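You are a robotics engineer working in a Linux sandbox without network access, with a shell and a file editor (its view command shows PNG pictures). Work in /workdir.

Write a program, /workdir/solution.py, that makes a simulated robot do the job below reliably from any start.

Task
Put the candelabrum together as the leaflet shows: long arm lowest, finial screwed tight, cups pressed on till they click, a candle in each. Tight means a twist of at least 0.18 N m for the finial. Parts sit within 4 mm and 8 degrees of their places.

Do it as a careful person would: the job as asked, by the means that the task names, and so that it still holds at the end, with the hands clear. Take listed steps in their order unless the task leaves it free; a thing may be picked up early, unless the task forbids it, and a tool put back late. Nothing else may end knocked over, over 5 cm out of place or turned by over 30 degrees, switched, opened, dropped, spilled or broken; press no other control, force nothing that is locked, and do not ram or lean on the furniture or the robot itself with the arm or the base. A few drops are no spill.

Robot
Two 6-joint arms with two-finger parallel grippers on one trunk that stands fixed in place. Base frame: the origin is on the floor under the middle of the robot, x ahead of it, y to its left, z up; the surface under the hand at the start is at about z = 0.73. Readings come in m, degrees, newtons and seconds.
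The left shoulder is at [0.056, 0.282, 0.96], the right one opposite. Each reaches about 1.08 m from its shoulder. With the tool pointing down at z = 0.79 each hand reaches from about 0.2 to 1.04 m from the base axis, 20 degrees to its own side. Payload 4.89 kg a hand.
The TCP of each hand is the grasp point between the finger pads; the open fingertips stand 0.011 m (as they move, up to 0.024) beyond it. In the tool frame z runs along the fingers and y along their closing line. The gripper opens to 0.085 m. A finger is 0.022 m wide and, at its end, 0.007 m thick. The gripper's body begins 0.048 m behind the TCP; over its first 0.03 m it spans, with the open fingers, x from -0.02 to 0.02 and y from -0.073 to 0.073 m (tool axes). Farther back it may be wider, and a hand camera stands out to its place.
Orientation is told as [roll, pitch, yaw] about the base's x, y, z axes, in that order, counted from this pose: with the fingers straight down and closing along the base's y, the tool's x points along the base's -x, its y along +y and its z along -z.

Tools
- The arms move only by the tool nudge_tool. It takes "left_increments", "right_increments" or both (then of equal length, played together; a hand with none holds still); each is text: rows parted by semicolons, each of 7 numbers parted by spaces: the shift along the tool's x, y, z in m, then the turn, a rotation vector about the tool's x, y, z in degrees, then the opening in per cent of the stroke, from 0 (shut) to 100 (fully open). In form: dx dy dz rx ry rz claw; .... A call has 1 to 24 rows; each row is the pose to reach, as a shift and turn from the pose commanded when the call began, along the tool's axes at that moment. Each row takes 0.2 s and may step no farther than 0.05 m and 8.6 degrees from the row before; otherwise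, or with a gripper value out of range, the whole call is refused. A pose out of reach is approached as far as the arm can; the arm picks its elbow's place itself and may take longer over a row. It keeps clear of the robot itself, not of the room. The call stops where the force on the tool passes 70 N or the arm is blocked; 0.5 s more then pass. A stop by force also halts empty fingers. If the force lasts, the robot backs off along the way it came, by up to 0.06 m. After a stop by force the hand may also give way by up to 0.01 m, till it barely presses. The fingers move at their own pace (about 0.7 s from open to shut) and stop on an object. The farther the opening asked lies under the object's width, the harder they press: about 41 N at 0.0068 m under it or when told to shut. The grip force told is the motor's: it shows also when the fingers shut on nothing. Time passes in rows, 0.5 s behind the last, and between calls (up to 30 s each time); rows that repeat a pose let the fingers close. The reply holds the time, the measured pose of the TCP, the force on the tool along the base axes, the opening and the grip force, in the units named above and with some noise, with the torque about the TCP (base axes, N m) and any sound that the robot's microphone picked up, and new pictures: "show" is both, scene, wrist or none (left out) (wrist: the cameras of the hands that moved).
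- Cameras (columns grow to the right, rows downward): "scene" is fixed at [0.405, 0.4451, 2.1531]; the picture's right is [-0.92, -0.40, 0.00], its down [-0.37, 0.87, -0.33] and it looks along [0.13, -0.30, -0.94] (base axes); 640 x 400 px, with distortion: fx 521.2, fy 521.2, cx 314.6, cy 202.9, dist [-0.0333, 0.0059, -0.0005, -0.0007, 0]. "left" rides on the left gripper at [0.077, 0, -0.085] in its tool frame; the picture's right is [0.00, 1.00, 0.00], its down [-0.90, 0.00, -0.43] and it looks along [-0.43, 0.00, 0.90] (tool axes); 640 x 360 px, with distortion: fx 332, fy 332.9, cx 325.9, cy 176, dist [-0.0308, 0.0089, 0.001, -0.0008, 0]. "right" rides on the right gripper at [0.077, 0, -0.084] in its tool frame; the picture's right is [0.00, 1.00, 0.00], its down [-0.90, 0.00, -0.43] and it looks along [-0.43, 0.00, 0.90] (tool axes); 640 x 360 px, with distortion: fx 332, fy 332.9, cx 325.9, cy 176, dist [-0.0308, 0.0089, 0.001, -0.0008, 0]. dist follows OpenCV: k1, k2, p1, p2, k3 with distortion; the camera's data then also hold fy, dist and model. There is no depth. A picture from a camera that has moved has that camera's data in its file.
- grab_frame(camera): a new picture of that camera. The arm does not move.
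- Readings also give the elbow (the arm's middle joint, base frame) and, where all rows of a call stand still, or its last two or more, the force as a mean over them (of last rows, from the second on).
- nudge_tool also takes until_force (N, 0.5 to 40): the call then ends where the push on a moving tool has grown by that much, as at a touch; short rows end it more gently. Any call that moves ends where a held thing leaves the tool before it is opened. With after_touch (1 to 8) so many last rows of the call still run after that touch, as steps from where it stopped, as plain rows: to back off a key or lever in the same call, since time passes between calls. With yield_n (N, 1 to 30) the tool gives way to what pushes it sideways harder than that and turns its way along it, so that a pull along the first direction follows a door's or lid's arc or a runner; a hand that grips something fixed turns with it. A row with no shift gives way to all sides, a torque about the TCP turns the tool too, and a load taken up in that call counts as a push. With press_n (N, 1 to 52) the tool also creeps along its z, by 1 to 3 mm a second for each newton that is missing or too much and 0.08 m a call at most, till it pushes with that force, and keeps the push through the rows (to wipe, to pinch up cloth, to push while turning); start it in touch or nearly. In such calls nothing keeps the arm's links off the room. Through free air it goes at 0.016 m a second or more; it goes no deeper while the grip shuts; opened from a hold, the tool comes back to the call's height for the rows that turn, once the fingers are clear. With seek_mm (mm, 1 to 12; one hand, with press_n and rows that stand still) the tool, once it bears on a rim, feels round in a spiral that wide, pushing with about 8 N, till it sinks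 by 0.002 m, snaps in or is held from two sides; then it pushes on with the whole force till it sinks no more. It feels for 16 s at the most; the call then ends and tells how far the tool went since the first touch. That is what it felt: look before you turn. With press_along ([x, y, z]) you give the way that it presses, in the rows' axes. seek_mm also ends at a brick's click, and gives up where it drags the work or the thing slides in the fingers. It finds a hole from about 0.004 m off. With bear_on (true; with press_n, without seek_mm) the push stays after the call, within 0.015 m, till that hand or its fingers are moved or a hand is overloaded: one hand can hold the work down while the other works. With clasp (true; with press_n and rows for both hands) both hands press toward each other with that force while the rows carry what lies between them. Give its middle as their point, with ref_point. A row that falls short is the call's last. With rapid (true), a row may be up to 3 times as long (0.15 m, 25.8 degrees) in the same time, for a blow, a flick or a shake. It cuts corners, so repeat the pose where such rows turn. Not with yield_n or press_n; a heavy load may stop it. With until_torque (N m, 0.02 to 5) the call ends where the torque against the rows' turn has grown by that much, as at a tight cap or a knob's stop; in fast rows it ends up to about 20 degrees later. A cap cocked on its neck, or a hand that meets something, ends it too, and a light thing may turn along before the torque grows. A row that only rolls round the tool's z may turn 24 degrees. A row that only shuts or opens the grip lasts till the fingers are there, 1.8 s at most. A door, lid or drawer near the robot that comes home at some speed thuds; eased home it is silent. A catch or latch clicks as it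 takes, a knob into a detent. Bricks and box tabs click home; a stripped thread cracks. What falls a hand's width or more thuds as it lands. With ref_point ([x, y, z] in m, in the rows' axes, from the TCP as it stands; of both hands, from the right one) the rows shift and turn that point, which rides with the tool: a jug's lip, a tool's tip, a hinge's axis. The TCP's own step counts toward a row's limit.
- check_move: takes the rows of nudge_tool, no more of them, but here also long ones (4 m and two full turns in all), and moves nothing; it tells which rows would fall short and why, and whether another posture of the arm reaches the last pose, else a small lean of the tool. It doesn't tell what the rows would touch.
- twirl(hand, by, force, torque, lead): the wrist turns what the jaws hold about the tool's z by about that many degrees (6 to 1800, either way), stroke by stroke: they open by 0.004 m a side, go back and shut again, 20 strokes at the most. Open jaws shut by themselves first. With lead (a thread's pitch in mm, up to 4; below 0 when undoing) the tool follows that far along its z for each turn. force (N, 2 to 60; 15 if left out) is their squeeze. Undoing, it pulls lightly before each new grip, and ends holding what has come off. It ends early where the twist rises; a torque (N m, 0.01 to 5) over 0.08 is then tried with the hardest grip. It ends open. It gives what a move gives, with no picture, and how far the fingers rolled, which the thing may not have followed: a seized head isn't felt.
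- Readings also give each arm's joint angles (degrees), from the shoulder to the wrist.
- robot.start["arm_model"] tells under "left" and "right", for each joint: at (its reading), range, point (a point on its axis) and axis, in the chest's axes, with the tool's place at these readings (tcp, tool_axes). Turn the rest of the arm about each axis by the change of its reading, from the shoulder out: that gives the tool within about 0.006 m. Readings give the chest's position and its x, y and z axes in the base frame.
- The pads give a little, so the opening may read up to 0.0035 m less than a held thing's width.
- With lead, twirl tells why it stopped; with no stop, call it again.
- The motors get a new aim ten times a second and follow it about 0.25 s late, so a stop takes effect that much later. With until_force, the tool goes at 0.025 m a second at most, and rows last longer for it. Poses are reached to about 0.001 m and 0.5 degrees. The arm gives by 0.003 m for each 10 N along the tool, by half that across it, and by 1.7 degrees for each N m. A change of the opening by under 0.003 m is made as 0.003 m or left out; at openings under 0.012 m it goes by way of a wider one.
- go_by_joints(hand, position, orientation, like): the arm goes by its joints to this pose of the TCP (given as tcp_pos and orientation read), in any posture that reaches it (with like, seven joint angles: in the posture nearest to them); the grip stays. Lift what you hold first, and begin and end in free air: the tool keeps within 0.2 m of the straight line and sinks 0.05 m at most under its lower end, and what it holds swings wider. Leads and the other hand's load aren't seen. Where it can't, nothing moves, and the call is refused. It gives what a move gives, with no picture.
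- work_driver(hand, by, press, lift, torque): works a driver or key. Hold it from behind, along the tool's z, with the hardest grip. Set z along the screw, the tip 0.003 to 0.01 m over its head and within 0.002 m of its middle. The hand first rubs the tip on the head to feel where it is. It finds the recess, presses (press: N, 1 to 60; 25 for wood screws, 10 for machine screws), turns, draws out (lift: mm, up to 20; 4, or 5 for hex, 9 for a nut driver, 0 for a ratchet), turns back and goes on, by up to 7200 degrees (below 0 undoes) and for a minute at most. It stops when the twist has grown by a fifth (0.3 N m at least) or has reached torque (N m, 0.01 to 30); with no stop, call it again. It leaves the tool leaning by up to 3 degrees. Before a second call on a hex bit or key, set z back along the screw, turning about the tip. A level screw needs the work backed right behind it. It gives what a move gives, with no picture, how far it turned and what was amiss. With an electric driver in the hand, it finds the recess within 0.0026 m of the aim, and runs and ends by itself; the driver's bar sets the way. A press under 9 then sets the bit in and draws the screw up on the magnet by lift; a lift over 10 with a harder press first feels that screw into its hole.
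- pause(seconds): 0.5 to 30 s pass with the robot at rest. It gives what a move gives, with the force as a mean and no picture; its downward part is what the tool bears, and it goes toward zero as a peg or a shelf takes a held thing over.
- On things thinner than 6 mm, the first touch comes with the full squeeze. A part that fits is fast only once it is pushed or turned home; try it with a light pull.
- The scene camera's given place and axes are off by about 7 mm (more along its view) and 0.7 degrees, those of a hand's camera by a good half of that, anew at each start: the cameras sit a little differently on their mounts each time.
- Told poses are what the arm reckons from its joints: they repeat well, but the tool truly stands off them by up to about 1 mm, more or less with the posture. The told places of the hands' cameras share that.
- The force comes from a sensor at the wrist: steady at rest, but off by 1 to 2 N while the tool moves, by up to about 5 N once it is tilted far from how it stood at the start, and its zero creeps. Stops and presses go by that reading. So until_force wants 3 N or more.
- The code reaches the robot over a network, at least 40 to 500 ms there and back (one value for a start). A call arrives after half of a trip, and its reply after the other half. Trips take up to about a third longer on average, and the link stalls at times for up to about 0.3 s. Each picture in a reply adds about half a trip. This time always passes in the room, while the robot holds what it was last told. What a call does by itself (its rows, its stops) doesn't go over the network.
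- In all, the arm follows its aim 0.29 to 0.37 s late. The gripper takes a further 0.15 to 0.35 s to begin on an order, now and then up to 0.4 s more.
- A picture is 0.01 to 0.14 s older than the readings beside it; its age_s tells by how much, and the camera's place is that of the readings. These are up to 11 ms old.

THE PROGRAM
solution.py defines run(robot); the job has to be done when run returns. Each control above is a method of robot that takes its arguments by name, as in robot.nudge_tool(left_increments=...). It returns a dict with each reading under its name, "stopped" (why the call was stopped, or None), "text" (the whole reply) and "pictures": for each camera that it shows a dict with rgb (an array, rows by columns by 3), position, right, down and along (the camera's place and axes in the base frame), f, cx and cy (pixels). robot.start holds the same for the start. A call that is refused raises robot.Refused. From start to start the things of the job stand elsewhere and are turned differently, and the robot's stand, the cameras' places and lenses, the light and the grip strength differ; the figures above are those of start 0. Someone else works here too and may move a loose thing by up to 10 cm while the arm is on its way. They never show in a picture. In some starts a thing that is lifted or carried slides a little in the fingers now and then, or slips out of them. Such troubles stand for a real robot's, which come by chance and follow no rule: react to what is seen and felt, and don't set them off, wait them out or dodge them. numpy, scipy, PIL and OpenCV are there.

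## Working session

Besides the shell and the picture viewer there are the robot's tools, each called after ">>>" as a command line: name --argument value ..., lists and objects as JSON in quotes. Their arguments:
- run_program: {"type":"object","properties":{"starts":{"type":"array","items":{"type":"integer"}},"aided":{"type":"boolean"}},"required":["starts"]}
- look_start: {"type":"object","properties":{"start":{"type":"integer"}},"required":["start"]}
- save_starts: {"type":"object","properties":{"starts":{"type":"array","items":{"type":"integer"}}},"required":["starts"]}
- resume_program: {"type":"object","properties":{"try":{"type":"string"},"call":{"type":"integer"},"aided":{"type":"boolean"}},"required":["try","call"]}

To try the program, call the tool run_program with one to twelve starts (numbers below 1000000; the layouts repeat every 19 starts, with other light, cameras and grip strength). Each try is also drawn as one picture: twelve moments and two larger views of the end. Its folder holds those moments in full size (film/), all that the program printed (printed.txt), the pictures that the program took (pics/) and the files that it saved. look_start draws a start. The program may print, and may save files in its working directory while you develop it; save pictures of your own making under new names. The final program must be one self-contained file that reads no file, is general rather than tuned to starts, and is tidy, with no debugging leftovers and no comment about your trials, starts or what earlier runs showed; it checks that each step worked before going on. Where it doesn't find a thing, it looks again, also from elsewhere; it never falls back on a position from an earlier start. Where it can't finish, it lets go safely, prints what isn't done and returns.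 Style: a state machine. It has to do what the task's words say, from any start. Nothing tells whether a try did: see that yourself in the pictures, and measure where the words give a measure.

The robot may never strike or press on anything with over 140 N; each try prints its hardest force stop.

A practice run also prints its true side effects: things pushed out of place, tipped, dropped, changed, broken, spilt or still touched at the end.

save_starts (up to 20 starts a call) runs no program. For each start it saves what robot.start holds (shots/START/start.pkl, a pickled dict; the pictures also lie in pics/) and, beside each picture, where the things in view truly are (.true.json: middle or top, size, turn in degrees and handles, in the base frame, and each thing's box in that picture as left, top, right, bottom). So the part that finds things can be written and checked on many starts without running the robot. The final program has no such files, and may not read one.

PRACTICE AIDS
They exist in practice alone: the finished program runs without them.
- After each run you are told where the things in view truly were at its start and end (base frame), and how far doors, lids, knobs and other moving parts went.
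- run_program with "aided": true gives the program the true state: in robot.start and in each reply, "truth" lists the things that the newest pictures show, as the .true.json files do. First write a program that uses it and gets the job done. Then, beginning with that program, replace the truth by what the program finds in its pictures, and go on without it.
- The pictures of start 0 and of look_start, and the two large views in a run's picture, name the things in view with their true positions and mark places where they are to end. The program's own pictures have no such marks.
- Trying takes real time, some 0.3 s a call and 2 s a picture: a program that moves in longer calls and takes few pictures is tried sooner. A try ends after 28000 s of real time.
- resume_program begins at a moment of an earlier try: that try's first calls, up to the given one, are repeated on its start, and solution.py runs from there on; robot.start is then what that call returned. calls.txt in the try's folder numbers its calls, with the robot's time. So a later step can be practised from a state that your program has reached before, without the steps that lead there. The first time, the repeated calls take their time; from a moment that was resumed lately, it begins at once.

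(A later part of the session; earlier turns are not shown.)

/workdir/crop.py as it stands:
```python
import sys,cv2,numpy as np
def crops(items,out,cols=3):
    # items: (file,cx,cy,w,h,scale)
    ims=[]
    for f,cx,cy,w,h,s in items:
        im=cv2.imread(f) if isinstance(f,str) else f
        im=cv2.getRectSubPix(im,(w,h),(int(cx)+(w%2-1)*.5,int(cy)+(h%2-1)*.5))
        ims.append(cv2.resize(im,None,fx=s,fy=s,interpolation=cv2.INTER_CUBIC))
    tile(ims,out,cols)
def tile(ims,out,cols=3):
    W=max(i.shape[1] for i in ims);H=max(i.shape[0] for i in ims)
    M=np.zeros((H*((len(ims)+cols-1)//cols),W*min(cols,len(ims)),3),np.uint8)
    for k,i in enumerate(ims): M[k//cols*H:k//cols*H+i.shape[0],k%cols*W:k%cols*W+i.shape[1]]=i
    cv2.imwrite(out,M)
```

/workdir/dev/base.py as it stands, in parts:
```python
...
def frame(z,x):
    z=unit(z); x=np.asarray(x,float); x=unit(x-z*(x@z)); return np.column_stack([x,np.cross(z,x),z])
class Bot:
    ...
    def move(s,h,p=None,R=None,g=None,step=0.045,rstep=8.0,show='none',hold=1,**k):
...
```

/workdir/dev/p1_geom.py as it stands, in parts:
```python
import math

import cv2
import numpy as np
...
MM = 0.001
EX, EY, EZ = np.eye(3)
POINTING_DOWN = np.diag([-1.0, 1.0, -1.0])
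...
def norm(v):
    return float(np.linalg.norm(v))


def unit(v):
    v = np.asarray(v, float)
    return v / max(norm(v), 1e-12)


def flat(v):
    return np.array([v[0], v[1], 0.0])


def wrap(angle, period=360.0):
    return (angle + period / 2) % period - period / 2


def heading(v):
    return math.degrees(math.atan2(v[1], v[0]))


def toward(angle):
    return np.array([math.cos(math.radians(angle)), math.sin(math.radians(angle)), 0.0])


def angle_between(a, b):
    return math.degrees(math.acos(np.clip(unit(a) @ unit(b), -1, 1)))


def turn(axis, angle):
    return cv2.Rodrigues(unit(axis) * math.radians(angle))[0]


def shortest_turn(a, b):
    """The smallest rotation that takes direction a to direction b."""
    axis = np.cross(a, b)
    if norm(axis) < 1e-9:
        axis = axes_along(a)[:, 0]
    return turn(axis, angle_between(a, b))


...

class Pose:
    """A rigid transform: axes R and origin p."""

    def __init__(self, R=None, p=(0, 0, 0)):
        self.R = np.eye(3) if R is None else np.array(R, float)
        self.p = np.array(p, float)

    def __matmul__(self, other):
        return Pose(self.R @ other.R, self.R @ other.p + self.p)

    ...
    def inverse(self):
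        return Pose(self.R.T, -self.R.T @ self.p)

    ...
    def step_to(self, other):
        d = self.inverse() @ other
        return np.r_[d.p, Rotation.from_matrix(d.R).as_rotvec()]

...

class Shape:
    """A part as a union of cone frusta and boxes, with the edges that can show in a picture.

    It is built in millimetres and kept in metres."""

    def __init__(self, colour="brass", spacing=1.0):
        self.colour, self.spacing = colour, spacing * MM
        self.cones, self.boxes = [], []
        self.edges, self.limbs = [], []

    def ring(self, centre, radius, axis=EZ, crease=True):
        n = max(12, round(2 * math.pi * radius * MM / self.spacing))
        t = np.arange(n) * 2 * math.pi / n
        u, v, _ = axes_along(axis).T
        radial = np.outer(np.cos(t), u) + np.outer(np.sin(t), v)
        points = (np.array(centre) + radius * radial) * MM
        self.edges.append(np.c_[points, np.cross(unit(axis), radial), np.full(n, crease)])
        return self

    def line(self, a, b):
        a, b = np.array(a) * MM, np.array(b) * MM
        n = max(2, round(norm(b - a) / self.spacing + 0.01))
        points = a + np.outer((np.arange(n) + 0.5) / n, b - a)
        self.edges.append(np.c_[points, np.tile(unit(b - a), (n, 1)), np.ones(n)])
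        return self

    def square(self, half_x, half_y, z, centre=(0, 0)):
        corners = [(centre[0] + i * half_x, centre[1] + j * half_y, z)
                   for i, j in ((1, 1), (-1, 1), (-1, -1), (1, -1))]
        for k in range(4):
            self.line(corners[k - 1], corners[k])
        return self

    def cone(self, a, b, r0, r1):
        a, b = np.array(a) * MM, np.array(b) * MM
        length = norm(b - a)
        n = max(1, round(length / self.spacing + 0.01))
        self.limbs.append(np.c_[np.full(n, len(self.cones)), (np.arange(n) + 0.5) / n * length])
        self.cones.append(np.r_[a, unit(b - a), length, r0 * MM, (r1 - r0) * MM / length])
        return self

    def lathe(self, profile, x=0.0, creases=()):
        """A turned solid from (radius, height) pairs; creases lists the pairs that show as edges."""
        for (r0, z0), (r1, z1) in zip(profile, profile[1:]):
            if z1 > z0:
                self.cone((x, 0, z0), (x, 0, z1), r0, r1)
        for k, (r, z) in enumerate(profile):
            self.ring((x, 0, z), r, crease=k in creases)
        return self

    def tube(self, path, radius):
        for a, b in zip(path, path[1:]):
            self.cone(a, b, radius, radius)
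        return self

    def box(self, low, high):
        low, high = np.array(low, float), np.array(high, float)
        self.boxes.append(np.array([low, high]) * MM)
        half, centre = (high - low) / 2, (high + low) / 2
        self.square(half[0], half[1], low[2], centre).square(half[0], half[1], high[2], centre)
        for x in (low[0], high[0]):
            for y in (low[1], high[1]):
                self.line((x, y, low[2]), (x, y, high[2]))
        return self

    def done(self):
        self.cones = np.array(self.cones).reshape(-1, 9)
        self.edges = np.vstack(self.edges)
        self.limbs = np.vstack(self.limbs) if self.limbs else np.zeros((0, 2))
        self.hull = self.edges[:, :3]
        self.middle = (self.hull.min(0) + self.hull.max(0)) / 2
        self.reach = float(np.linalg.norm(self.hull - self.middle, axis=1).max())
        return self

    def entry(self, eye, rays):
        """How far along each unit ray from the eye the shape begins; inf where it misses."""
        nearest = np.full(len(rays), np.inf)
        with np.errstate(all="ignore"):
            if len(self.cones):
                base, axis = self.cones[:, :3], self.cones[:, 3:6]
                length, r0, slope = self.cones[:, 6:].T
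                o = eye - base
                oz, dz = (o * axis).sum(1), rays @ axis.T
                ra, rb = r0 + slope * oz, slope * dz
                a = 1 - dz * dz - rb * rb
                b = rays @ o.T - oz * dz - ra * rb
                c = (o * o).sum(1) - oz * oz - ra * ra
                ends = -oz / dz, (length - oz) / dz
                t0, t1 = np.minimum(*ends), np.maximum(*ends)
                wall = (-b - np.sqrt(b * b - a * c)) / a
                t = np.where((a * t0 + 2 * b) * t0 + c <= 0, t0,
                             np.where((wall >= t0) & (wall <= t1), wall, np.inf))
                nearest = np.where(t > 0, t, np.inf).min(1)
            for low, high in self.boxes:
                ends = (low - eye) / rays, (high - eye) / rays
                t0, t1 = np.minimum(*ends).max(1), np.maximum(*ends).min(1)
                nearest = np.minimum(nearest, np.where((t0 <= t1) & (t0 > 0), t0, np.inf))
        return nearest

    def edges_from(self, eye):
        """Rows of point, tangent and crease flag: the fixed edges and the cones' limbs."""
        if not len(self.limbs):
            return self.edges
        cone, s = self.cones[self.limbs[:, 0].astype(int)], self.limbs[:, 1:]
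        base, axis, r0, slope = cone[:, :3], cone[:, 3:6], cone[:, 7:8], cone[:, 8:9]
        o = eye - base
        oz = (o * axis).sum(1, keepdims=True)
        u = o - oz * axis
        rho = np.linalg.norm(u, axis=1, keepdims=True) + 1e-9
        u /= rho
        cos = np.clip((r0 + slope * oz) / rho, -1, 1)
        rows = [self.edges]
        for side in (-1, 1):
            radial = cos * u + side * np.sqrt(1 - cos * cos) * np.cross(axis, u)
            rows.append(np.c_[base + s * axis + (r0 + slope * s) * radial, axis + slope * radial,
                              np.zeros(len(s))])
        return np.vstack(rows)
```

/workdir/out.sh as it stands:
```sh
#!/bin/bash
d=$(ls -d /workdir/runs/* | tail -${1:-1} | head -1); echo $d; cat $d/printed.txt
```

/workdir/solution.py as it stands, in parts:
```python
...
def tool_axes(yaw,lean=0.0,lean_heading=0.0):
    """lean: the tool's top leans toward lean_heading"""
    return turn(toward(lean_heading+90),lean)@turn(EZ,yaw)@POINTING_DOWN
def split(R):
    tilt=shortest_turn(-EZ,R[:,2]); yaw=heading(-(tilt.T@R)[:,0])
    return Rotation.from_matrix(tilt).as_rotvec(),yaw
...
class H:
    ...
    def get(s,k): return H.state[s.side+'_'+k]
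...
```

View /workdir/v/a.png

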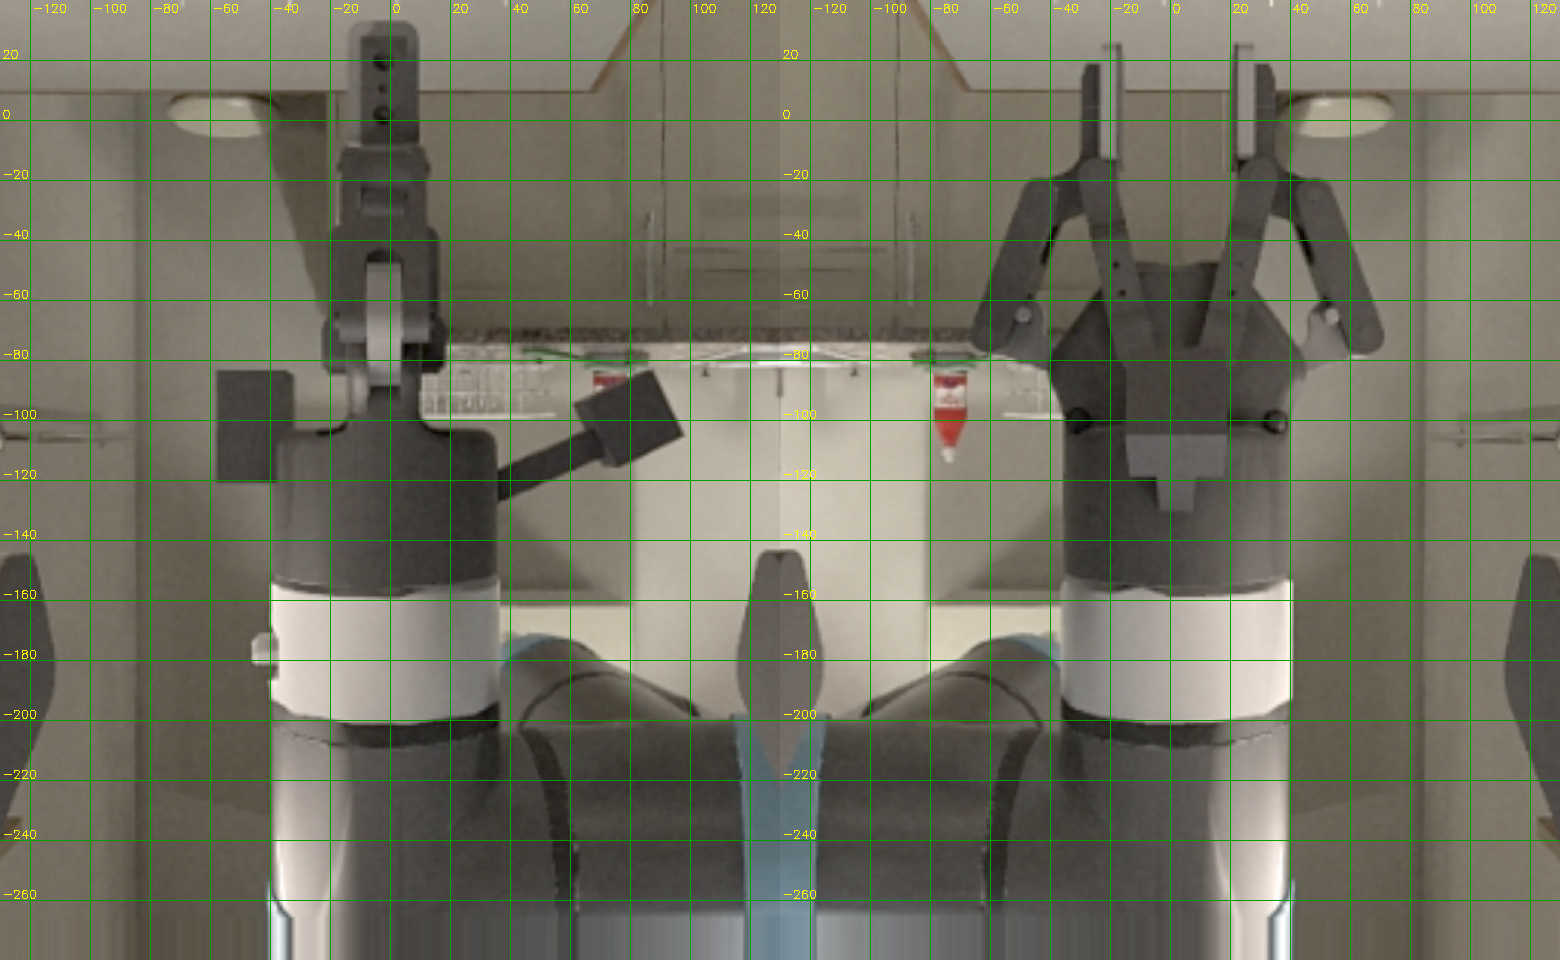

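```bash
cd /workdir; mkdir -p old; cp dev/p1_geom.py dev/p2_view.py vt.py old/
python3 - <<'EOF'
s=open('dev/p1_geom.py').read()
s=s.replace("import math\n\nimport cv2","import functools\nimport itertools\nimport math\n\nimport cv2")
s=s.replace('''class Pose:
''','''def tool_axes(yaw, lean=0.0, lean_heading=0.0):
    """Axes of a tool that points down, its top leaning toward lean_heading."""
    return turn(toward(lean_heading + 90), lean) @ turn(EZ, yaw) @ POINTING_DOWN


def lattice(*ranges):
    """All combinations of the given coordinates, one point a row."""
    return np.stack(np.meshgrid(*ranges, indexing="ij"), -1).reshape(-1, len(ranges))


class Pose:
''',1)
i=s.index('class Shape:')
s=s[:i]+'''class Shape:
    """A solid as a union of cone frusta and boxes, with the edges that can show in a picture.

    It is built in millimetres and kept in metres."""

    SMOOTH, CREASE, SUNK = range(3)

    def __init__(self, colour="brass", spacing=1.0):
        self.colour, self.spacing = colour, spacing * MM
        self.cones, self.boxes = [], []
        self.edges, self.limbs = [], []

    def ring(self, centre, radius, sort=CREASE):
        n = max(12, round(2 * math.pi * radius * MM / self.spacing))
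        t = np.arange(n) * 2 * math.pi / n
        radial = np.c_[np.cos(t), np.sin(t), np.zeros(n)]
        points = (np.array(centre) + radius * radial) * MM
        self.edges.append(np.c_[points, np.cross(EZ, radial), np.full(n, sort)])
        return self

    def line(self, a, b):
        a, b = np.array(a) * MM, np.array(b) * MM
        n = max(2, round(norm(b - a) / self.spacing))
        points = a + np.outer((np.arange(n) + 0.5) / n, b - a)
        self.edges.append(np.c_[points, np.tile(unit(b - a), (n, 1)), np.full(n, self.CREASE)])
        return self

    def square(self, half_x, half_y, z, centre=(0, 0)):
        corners = [(centre[0] + i * half_x, centre[1] + j * half_y, z)
                   for i, j in ((1, 1), (-1, 1), (-1, -1), (1, -1))]
        for k in range(4):
            self.line(corners[k - 1], corners[k])
        return self

    def cone(self, a, b, r0, r1):
        a, b = np.array(a) * MM, np.array(b) * MM
        length = norm(b - a)
        n = max(1, round(length / self.spacing))
        self.limbs.append(np.c_[np.full(n, len(self.cones)), (np.arange(n) + 0.5) / n * length])
        self.cones.append(np.r_[a, unit(b - a), length, r0 * MM, (r1 - r0) * MM / length])
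        return self

    def lathe(self, profile, x=0.0, creases=()):
        """A turned solid from (radius, height) pairs; creases lists the pairs that show as edges."""
        for (r0, z0), (r1, z1) in zip(profile, profile[1:]):
            if z1 > z0:
                self.cone((x, 0, z0), (x, 0, z1), r0, r1)
        for k, (r, z) in enumerate(profile):
            self.ring((x, 0, z), r, self.CREASE if k in creases else self.SMOOTH)
        return self

    def tube(self, path, radius):
        for a, b in zip(path, path[1:]):
            self.cone(a, b, radius, radius)
        return self

    def box(self, corner, opposite):
        low, high = np.minimum(corner, opposite), np.maximum(corner, opposite)
        self.boxes.append(np.array([low, high]) * MM)
        half, centre = (high - low) / 2, (high + low) / 2
        self.square(half[0], half[1], low[2], centre).square(half[0], half[1], high[2], centre)
        for x, y in itertools.product((low[0], high[0]), (low[1], high[1])):
            self.line((x, y, low[2]), (x, y, high[2]))
        return self

    def done(self):
        self.cones = np.array(self.cones).reshape(-1, 9)
        self.boxes = np.array(self.boxes).reshape(-1, 2, 3)
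        self.edges = np.vstack(self.edges)
        self.limbs = np.vstack(self.limbs) if self.limbs else np.zeros((0, 2))
        self.corners = np.array([lattice(*box.T) for box in self.boxes]).reshape(-1, 8, 3)
        self.hull = np.vstack([self.edges[:, :3], *self.corners])
        self.low, self.high = self.hull.min(0), self.hull.max(0)
        return self

    def distance(self, points):
        """About how far each point lies outside the solid; zero inside it."""
        nearest = np.full(len(points), np.inf)
        for cone in self.cones:
            o, (length, r0, slope) = points - cone[:3], cone[6:]
            along = o @ cone[3:6]
            within = np.clip(along, 0, length)
            radial = np.sqrt(np.abs((o * o).sum(1) - along * along)) - r0 - slope * within
            nearest = np.minimum(nearest, np.hypot(np.maximum(radial, 0), along - within))
        for low, high in self.boxes:
            nearest = np.minimum(nearest, np.linalg.norm(points - np.clip(points, low, high), axis=1))
        return nearest

    def entry(self, eye, rays):
        """How far along each unit ray from the eye the solid begins; inf where it misses."""
        nearest = np.full(len(rays), np.inf)
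        with np.errstate(all="ignore"):
            if len(self.cones):
                base, axis = self.cones[:, :3], self.cones[:, 3:6]
                length, r0, slope = self.cones[:, 6:].T
                o = eye - base
                oz, dz = (o * axis).sum(1), rays @ axis.T
                ra, rb = r0 + slope * oz, slope * dz
                a = 1 - dz * dz - rb * rb
                b = rays @ o.T - oz * dz - ra * rb
                c = (o * o).sum(1) - oz * oz - ra * ra
                ends = -oz / dz, (length - oz) / dz
                t0, t1 = np.minimum(*ends), np.maximum(*ends)
                wall = (-b - np.sqrt(b * b - a * c)) / a
                t = np.where((a * t0 + 2 * b) * t0 + c <= 0, t0,
                             np.where((wall >= t0) & (wall <= t1), wall, np.inf))
                nearest = np.where(t > 0, t, np.inf).min(1)
            for low, high in self.boxes:
                ends = (low - eye) / rays, (high - eye) / rays
                t0, t1 = np.minimum(*ends).max(1), np.maximum(*ends).min(1)
                nearest = np.minimum(nearest, np.where((t0 <= t1) & (t0 > 0), t0, np.inf))
        return nearest

    def edges_from(self, eye):
        """Rows of point, tangent and sort: the fixed edges and the limbs of the cones."""
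        cone, s = self.cones[self.limbs[:, 0].astype(int)], self.limbs[:, 1:]
        base, axis, r0, slope = cone[:, :3], cone[:, 3:6], cone[:, 7:8], cone[:, 8:9]
        o = eye - base
        oz = (o * axis).sum(1, keepdims=True)
        u = o - oz * axis
        rho = np.linalg.norm(u, axis=1, keepdims=True) + 1e-9
        cos = (r0 + slope * oz) / rho
        real = np.abs(cos[:, 0]) < 1
        rows = [self.edges]
        for side in (-1, 1):
            radial = (cos * u + side * np.sqrt(np.abs(1 - cos * cos)) * np.cross(axis, u)) / rho
            points = base + s * axis + (r0 + slope * s) * radial
            rows.append(np.c_[points, axis + slope * radial, np.full(len(s), self.SMOOTH)][real])
        return np.vstack(rows)

    def seen_from(self, eye, stride=1):
        """The edge points that show from the eye, the way across each, and which are on the outline."""
        rows = self.edges_from(eye)[::stride]
        points, sort = rows[:, :3], rows[:, 6]
        depth = np.linalg.norm(points - eye, axis=1)
        sight = (points - eye) / depth[:, None]
        across = np.cross(sight, rows[:, 3:6])
        size = np.linalg.norm(across, axis=1)
        across /= size[:, None] + 1e-9
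        slant = across * (0.08 * MM / depth[:, None])
        one, other = self.entry(eye, sight + slant), self.entry(eye, sight - slant)
        outline = np.isfinite(one) != np.isfinite(other)
        across[np.isfinite(one)] *= -1
        crease = (sort == self.CREASE) & (np.maximum(one, other) > depth - 0.4 * MM)
        sunk = (sort == self.SUNK) & (sight[:, 2] < -0.65)
        keep = (outline | crease | sunk) & (size > 0.2)
        return points[keep], across[keep], outline[keep]
'''
open('dev/p1_geom.py','w').write(s)
EOF
cat > dev/p3_parts.py <<'EOF'


# ---------------------------------------------------------------- the gripper and the parts

CAMERA_IN_TOOL = Pose(np.column_stack([EY, unit([-0.903, 0, -0.429]), unit([-0.429, 0, 0.903])]),
                      [0.078, 0, -0.085])
FULL_OPENING = 0.085


def fingertip(opening):
    """How far the fingertips stand beyond the TCP."""
    return math.sqrt(0.057 ** 2 - (opening / 2 - 0.0052) ** 2) - 0.0327


@functools.lru_cache(maxsize=None)
def gripper_shape(opening_mm):
    """The gripper with its camera and the wrist, in the tool's frame."""
    half, tip = opening_mm / 2, fingertip(opening_mm * MM) / MM
    shape = Shape("black", spacing=12)
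    finger = [(11, half, half + 7, tip - 38, tip),
              (9, half + 6, half + 14, tip - 38, tip - 5),
              (15, half, half + 18, tip - 48, tip - 34),
              (15, half, half + 36, tip - 58, tip - 41),
              (20, 0.4 * half + 5, half / 2 + 55, -56, tip - 56),
              (20, 0, 73, -82, -48)]
    for side, (x, y0, y1, z0, z1) in itertools.product((-1, 1), finger):
        shape.box((-x, side * y0, z0), (x, side * y1, z1))
    shape.box((-16, -44, -104), (16, 44, -82)).box((-58, -17, -120), (-31, 17, -83))
    shape.box((62, -17, -117), (100, 17, -83)).box((36, -7, -130), (70, 7, -103))
    return shape.lathe([(65, -300), (65, -195), (40, -175), (40, -103)]).done()
EOF
cat > dev/p2_view.py <<'EOF'


# ---------------------------------------------------------------- pictures

def ramp(values, low, high):
    return np.clip((values - low) / (high - low), 0, 1).astype(np.float32)


def sample(image, pixels):
    """Bilinear samples of an image at an array of (column, row) pairs."""
    pixels = np.asarray(pixels, np.float32)
    count = pixels.size // 2
    grid = np.zeros((count // 256 + 1, 256, 2), np.float32)
    grid.reshape(-1, 2)[:count] = pixels.reshape(-1, 2)
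    out = cv2.remap(image, grid, None, cv2.INTER_LINEAR, borderMode=cv2.BORDER_REPLICATE)
    return out.reshape((-1,) + image.shape[2:])[:count].reshape(pixels.shape[:-1] + image.shape[2:])


class Camera:
    """A hand's camera. Its mount is the correction to the place that the robot tells."""

    def __init__(self):
        self.mount = Pose()


class View:
    """One undistorted picture of a hand's camera, with the tool's pose and opening at the time."""

    def __init__(self, picture, camera, tool, opening):
        self.camera, self.tool, self.opening = camera, tool, opening
        u, _, vt = np.linalg.svd(np.column_stack([picture[k] for k in ("right", "down", "along")]))
        self.told = Pose(u @ vt, picture["position"])
        self.K = np.array([[picture["f"], 0, picture["cx"]],
                           [0, picture.get("fy", picture["f"]), picture["cy"]], [0, 0, 1.0]])
        raw = np.asarray(picture["rgb"], np.float32)
        self.size = raw.shape[1::-1]
        lens = np.array(picture.get("dist", np.zeros(5)), float)
        grid = cv2.initUndistortRectifyMap(self.K, lens, None, self.K, self.size, cv2.CV_32FC1)
        straight = cv2.remap(raw, *grid, cv2.INTER_CUBIC, borderMode=cv2.BORDER_REPLICATE)
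        self.rgb = cv2.GaussianBlur(straight, (0, 0), 0.6)
        self.free = self.beside_fingers()
        self.maps = self.materials()

    @property
    def pose(self):
        return self.told @ self.camera.mount

    def beside_fingers(self):
        """1 where the picture shows the room, 0 on the fingers and at the border."""
        mask = np.zeros(self.size[::-1], np.uint8)
        mask[2:-2, 2:-2] = 1
        for corners in gripper_shape(round(self.opening / MM)).corners[:12]:
            outline = cv2.convexHull(np.round(self.project(self.tool(corners))).astype(np.int32))
            cv2.fillConvexPoly(mask, outline, 0)
        return cv2.erode(mask, np.ones((5, 5), np.uint8)).astype(np.float32)

    def materials(self):
        """Maps from 0 to 1 of how much each pixel looks like each material."""
        some = self.rgb.reshape(-1, 3)[::11]
        top, low = some.max(1), some.min(1)
        grey = some[(top > 50) & (top < 230) & (top - low < 0.3 * top)]
        if len(grey) < 50:
            grey = np.full((1, 3), 120.0)
        white = np.median(grey / grey[:, 1:2], axis=0)
        r, g, b = cv2.split((self.rgb / white).astype(np.float32))
        yellow, red = (g - b) / (g + b + 8), (r - g) / (r + g + 8)
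        light = g / float(np.median(grey[:, 1]))
        glare = ramp(self.rgb[..., :2].min(2), 215, 245)
        self.yellow, self.red, self.light = yellow, red, light
        return {"brass": np.maximum(ramp(yellow, 0.10, 0.36), glare),
                "black": 1 - ramp(light, 0.25, 0.85)}

    def project(self, points):
        q = self.pose.inverse()(points)
        xy = np.clip(q[..., :2] / np.maximum(q[..., 2:], 1e-3), -3, 3)
        return xy * self.K.diagonal()[:2] + self.K[:2, 2]

    def rays(self, pixels):
        xy = (np.asarray(pixels, float) - self.K[:2, 2]) / self.K.diagonal()[:2]
        d = np.concatenate([xy, np.ones(xy.shape[:-1] + (1,))], -1) @ self.pose.R.T
        return d / np.linalg.norm(d, axis=-1, keepdims=True)

    def shows(self, pixels):
        return sample(self.free, pixels) > 0.99
EOF
cat > dev/p5_hand.py <<'EOF'


# ---------------------------------------------------------------- the hands

class Trouble(Exception):
    """A step did not go as expected."""


class Link:
    """The robot's controls, with the newest readings kept."""

    def __init__(self, robot):
        self.robot = robot
        self.readings = dict(robot.start)

    def call(self, control, **arguments):
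        try:
            reply = getattr(self.robot, control)(**arguments)
        except self.robot.Refused as refusal:
            raise Trouble(f"{control} was refused: {refusal}") from None
        self.readings.update(reply)
        return reply


class Hand:
    """One arm. Its aim is the commanded pose, from which the robot counts each move."""

    WRIST_BEHIND, WRIST_LINK, WRIST_ASIDE, LONGEST_STRETCH = 0.242, 0.1, 0.134, 0.808

    def __init__(self, link, side):
        self.link, self.side = link, side
        self.sign = 1 if side == "left" else -1
        self.base = np.array([0.06, 0.42 * self.sign, 0]) + link.readings["chest position"]
        self.camera = Camera()
        self.aim = self.pose
        self.opening = FULL_OPENING

    def reading(self, name):
        return self.link.readings[f"{self.side}_{name}"]

    @property
    def pose(self):
        R = Rotation.from_euler("xyz", self.reading("orientation"), degrees=True).as_matrix()
        return Pose(R @ POINTING_DOWN, self.reading("tcp_pos"))

    @property
    def width(self):
        return float(np.clip(self.reading("grip_width"), 0, FULL_OPENING))

    def bearing(self, point):
        """The heading of the arm's plane when the wrist is over this point."""
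        out = flat(point - self.base)
        return heading(out) + self.sign * math.degrees(math.asin(self.WRIST_ASIDE / max(norm(out), 0.14)))

    def posture(self, pose):
        """How far the arm is stretched and how far the last joint is rolled at this pose."""
        wrist = pose.p - self.WRIST_BEHIND * pose.z
        normal = toward(self.bearing(wrist) + 90)
        link = unit(np.cross(pose.z, normal))
        joint = wrist - self.WRIST_LINK * link - self.base
        return norm(joint - normal * (joint @ normal)), angle_between(-pose.x, link)

    def reaches(self, pose):
        stretch, roll = self.posture(pose)
        return 0.2 < stretch < self.LONGEST_STRETCH and roll < 165

    def line(self, start, goal, shift, angle):
        """Poses from start to goal in steps of at most this shift and angle, turning the way the wrist can."""
        ends = []
        for pose in (start, goal):
            tilt, bearing = shortest_turn(-EZ, pose.z), self.bearing(pose.p - self.WRIST_BEHIND * pose.z)
            yaw = bearing + wrap(heading(-tilt.T @ pose.x) - bearing)
            ends.append(np.r_[pose.p, Rotation.from_matrix(tilt).as_rotvec(), yaw])
        way = ends[1] - ends[0]
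        n = max(1, math.ceil(max(norm(way[:3]) / shift, (math.degrees(norm(way[3:6])) + abs(way[6])) / angle)))
        steps = [ends[0] + way * (k + 1) / n for k in range(n)]
        return [Pose(cv2.Rodrigues(s[3:6])[0] @ tool_axes(s[6]), s[:3]) for s in steps]

    def play(self, poses, **options):
        steps = [self.aim.step_to(pose) for pose in poses]
        claw = 100 * self.opening / FULL_OPENING
        rows = ";".join(" ".join(f"{v:.5f}" for v in (*s[:3], *np.degrees(s[3:]), claw)) for s in steps)
        reply = self.link.call("nudge_tool", **{self.side + "_increments": rows}, show="none", **options)
        self.aim = self.pose if reply["stopped"] or "press_n" in options else poses[-1]
        return reply

    def go(self, goal, pace=0.04, **options):
        """Moves straight to the goal. Returns why it stopped on the way, or None."""
        poses = self.line(self.aim, goal, pace, 7.5)
        for first in range(0, len(poses), 24):
            stopped = self.play(poses[first:first + 24], **options)["stopped"]
            if stopped:
                return stopped
        return None

    def rest(self, seconds=0.6):
        """Waits till the arm is still and returns the force on the tool."""
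        return np.array(self.link.call("pause", seconds=seconds)[self.side + "_mean force"])

    def look(self):
        self.rest()
        picture = self.link.call("grab_frame", camera=self.side)["pictures"][self.side]
        return View(picture, self.camera, self.pose, self.width)
EOF
cat > dev/e10.py <<'EOF'
import pickle
def run(robot):
    link=Link(robot); H={s:Hand(link,s) for s in('left','right')}
    data=[]; T={}
    def shot(h,tag):
        h.rest(); o=link.call('grab_frame',camera=h.side); p=o['pictures'][h.side]
        data.append((tag,h.side,p,h.pose.R,h.pose.p,h.width))
        for t in o['truth']: T[t['name'],tuple(t['centre'])]=t
    def go(h,P):
        s=h.go(P)
        e=h.aim.step_to(h.pose)
        if s or norm(e[:3])>0.003: print('off',h.side,P.p,s,e)
    park=lambda h:Pose(tool_axes(0),[0.42,h.sign*0.55,1.08])
    for h in H.values(): go(h,Pose(tool_axes(0),[*h.aim.p[:2],1.06])); go(h,park(h))
    for side in('right','left'):
        h=H[side]
        for i,y in enumerate((0.5,0.28,0.06)):
            for x in (0.44,0.61,0.78)[::(-1)**i]:
                go(h,Pose(tool_axes(0),[x,h.sign*y,1.04])); shot(h,'survey')
        f=[t for t in T.values() if t['name']=='candelabrum foot'][0]; c=np.array([*f['centre'][:2],0.73+0.05])
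        b=h.bearing(c)
        for yaw,lean,u,v,d in ((0,0,0,-.15,.21),(0,0,.5,-.15,.25),(0,0,-.5,-.15,.25),(0,25,0,0,.26),(-80,0,.35,-.1,.23),(-80,20,-.35,-.1,.24),(-150,0,0,-.1,.22),(80,0,-.35,-.1,.23),(80,20,.35,-.1,.24),(150,0,0,-.1,.22)):
            R=tool_axes(b+yaw,lean,b+180); C=Pose(R)@CAMERA_IN_TOOL
            P=Pose(R,c-d*unit(C.R@[u,v,1])-C.p)
            if h.reaches(P) and P.p[2]>0.885: go(h,P); shot(h,'cal')
            else: print('skip',side,yaw,lean,u,P.p,h.posture(P))
        go(h,Pose(tool_axes(0),[c[0]-0.1,c[1],1.0])); go(h,park(h))
    pickle.dump((data,list(T.values())),open('data.pkl','wb'))
EOF
cat dev/p1_geom.py dev/p2_view.py dev/p3_parts.py dev/p5_hand.py dev/e10.py > solution.py; python3 -c "import solution"
```

```text
(no output)
```

>>> run_program --starts '[100,101,102]' --aided true

```text
start 100: the program ran to its end; ended at 160 s after 124 calls; force stops 0; side effects: none; picture: runs/014_start100/film.png
truly, at the start (base frame, m): candelabrum foot middle [0.756, -0.06, 0.785], turned 117.0 degrees; long arm middle [0.905, 0.111, 0.754], turned -76.0 degrees; short arm middle [0.775, 0.178, 0.766], turned 70.0 degrees; drip pan middle [0.69, 0.302, 0.751], turned -97.0 degrees; dinner candle middle [0.685, -0.42, 0.788], turned -90.0 degrees; drip pan middle [0.682, 0.237, 0.751], turned -97.0 degrees; dinner candle middle [0.742, -0.42, 0.788], turned -90.0 degrees; drip pan middle [0.675, 0.171, 0.751], turned -97.0 degrees; dinner candle middle [0.799, -0.42, 0.788], turned -90.0 degrees; drip pan middle [0.667, 0.105, 0.751], turned -97.0 degrees; dinner candle middle [0.856, -0.42, 0.788], turned -90.0 degrees; finial middle [0.701, -0.293, 0.751], turned 92.0 degrees; candle cup middle [0.702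, -0.241, 0.752], turned -15.0 degrees; candle cup middle [0.913, -0.477, 0.744], turned 166.0 degrees; candle cup middle [0.795, -0.308, 0.752], turned 136.0 degrees; candle cup middle [0.925, -0.304, 0.744], turned 126.0 degrees
truly, at the end (base frame, m): candelabrum foot middle [0.756, -0.06, 0.785], turned 117.0 degrees; long arm middle [0.905, 0.111, 0.754], turned -76.0 degrees; short arm middle [0.775, 0.178, 0.766], turned 70.0 degrees; drip pan middle [0.69, 0.302, 0.751], turned -97.0 degrees; dinner candle middle [0.685, -0.42, 0.788], turned -90.0 degrees; drip pan middle [0.682, 0.237, 0.751], turned -97.0 degrees; dinner candle middle [0.742, -0.42, 0.788], turned -90.0 degrees; drip pan middle [0.675, 0.171, 0.751], turned -97.0 degrees; dinner candle middle [0.799, -0.42, 0.788], turned -90.0 degrees; drip pan middle [0.667, 0.105, 0.751], turned -97.0 degrees; dinner candle middle [0.856, -0.42, 0.788], turned -90.0 degrees; finial middle [0.701, -0.293, 0.751], turned 92.0 degrees; candle cup middle [0.702, -0.241, 0.752], turned -15.0 degrees; candle cup middle [0.913, -0.477, 0.744], turned 166.0 degrees; candle cup middle [0.795, -0.308, 0.752], turned 136.0 degrees; candle cup middle [0.925, -0.304, 0.744], turned 126.0 degrees

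start 101: the program ran to its end; ended at 187 s after 124 calls; force stops 0; side effects: none; picture: runs/014_start101/film.png
truly, at the start (base frame, m): candelabrum foot middle [0.66, -0.038, 0.785], turned 132.0 degrees; long arm middle [0.757, 0.193, 0.761], turned 79.0 degrees; short arm middle [0.671, 0.272, 0.766], turned -86.0 degrees; drip pan middle [0.611, 0.341, 0.751], turned -94.0 degrees; dinner candle middle [0.588, -0.38, 0.788], turned -88.0 degrees; drip pan middle [0.607, 0.275, 0.751], turned -94.0 degrees; dinner candle middle [0.645, -0.378, 0.788], turned -88.0 degrees; drip pan middle [0.603, 0.209, 0.751], turned -94.0 degrees; dinner candle middle [0.702, -0.375, 0.788], turned -88.0 degrees; drip pan middle [0.598, 0.143, 0.751], turned -94.0 degrees; dinner candle middle [0.759, -0.373, 0.788], turned -88.0 degrees; finial middle [0.563, -0.328, 0.751], turned -43.0 degrees; candle cup middle [0.597, -0.247, 0.752], turned -85.0 degrees; candle cup middle [0.682, -0.217, 0.752], turned -109.0 degrees; candle cup middle [0.851, -0.172, 0.744], turned 16.0 degrees; candle cup middle [0.772, -0.325, 0.752], turned -16.0 degrees
truly, at the end (base frame, m): candelabrum foot middle [0.66, -0.038, 0.785], turned 132.0 degrees; long arm middle [0.757, 0.193, 0.761], turned 79.0 degrees; short arm middle [0.671, 0.272, 0.766], turned -86.0 degrees; drip pan middle [0.611, 0.341, 0.751], turned -94.0 degrees; dinner candle middle [0.588, -0.38, 0.788], turned -88.0 degrees; drip pan middle [0.607, 0.275, 0.751], turned -94.0 degrees; dinner candle middle [0.645, -0.378, 0.788], turned -88.0 degrees; drip pan middle [0.603, 0.209, 0.751], turned -94.0 degrees; dinner candle middle [0.702, -0.375, 0.788], turned -88.0 degrees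; drip pan middle [0.598, 0.143, 0.751], turned -94.0 degrees; dinner candle middle [0.759, -0.373, 0.788], turned -88.0 degrees; finial middle [0.563, -0.328, 0.751], turned -43.0 degrees; candle cup middle [0.597, -0.247, 0.752], turned -85.0 degrees; candle cup middle [0.682, -0.217, 0.752], turned -109.0 degrees; candle cup middle [0.851, -0.172, 0.744], turned 16.0 degrees; candle cup middle [0.772, -0.325, 0.752], turned -16.0 degrees

start 102: the program ran to its end; ended at 160 s after 125 calls; force stops 0; side effects: none; picture: runs/014_start102/film.png
truly, at the start (base frame, m): candelabrum foot middle [0.535, 0.098, 0.785], turned 99.0 degrees; long arm middle [0.684, 0.245, 0.761], turned 99.0 degrees; short arm middle [0.609, 0.461, 0.766], turned 100.0 degrees; drip pan middle [0.491, 0.462, 0.751], turned -85.0 degrees; dinner candle middle [0.485, -0.27, 0.788], turned -90.0 degrees; drip pan middle [0.496, 0.397, 0.751], turned -85.0 degrees; dinner candle middle [0.542, -0.27, 0.788], turned -90.0 degrees; drip pan middle [0.501, 0.331, 0.751], turned -85.0 degrees; dinner candle middle [0.599, -0.27, 0.788], turned -90.0 degrees; drip pan middle [0.507, 0.265, 0.751], turned -85.0 degrees; dinner candle middle [0.656, -0.27, 0.788], turned -90.0 degrees; finial middle [0.469, -0.208, 0.751], turned 100.0 degrees; candle cup middle [0.476, -0.091, 0.752], turned -145.0 degrees; candle cup middle [0.567, -0.181, 0.752], turned 20.0 degrees; candle cup middle [0.62, -0.176, 0.752], turned 151.0 degrees; candle cup middle [0.731, -0.081, 0.744], turned 163.0 degrees
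truly, at the end (base frame, m): candelabrum foot middle [0.535, 0.098, 0.785], turned 99.0 degrees; long arm middle [0.684, 0.245, 0.761], turned 99.0 degrees; short arm middle [0.609, 0.461, 0.766], turned 100.0 degrees; drip pan middle [0.491, 0.462, 0.751], turned -85.0 degrees; dinner candle middle [0.485, -0.27, 0.788], turned -90.0 degrees; drip pan middle [0.496, 0.397, 0.751], turned -85.0 degrees; dinner candle middle [0.542, -0.27, 0.788], turned -90.0 degrees; drip pan middle [0.501, 0.331, 0.751], turned -85.0 degrees; dinner candle middle [0.599, -0.27, 0.788], turned -90.0 degrees; drip pan middle [0.507, 0.265, 0.751], turned -85.0 degrees; dinner candle middle [0.656, -0.27, 0.788], turned -90.0 degrees; finial middle [0.469, -0.208, 0.751], turned 100.0 degrees; candle cup middle [0.476, -0.091, 0.752], turned -145.0 degrees; candle cup middle [0.567, -0.181, 0.752], turned 20.0 degrees; candle cup middle [0.62, -0.176, 0.752], turned 151.0 degrees; candle cup middle [0.731, -0.081, 0.744], turned 163.0 degrees
```

```bash
cd /workdir; ./out.sh 1; ./out.sh 2; ./out.sh 3; du -sh runs/*; df -h /workdir
```

```text
/workdir/runs/014_start102
/workdir/runs/014_start101
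/workdir/runs/014_start100
996K	runs/002_start1
20M	runs/003_start3
47M	runs/004_start3
16M	runs/005_start3
21M	runs/006_start3
6.9M	runs/007_start3
14M	runs/008_start3
10M	runs/009_start3
17M	runs/010_start3
13M	runs/011_start3
13M	runs/012_start3
5.0M	runs/013_start3
43M	runs/014_start100
44M	runs/014_start101
42M	runs/014_start102
Filesystem      Size  Used Avail Use% Mounted on
/dev/vda        252G  1.8G   80G   3% /
```

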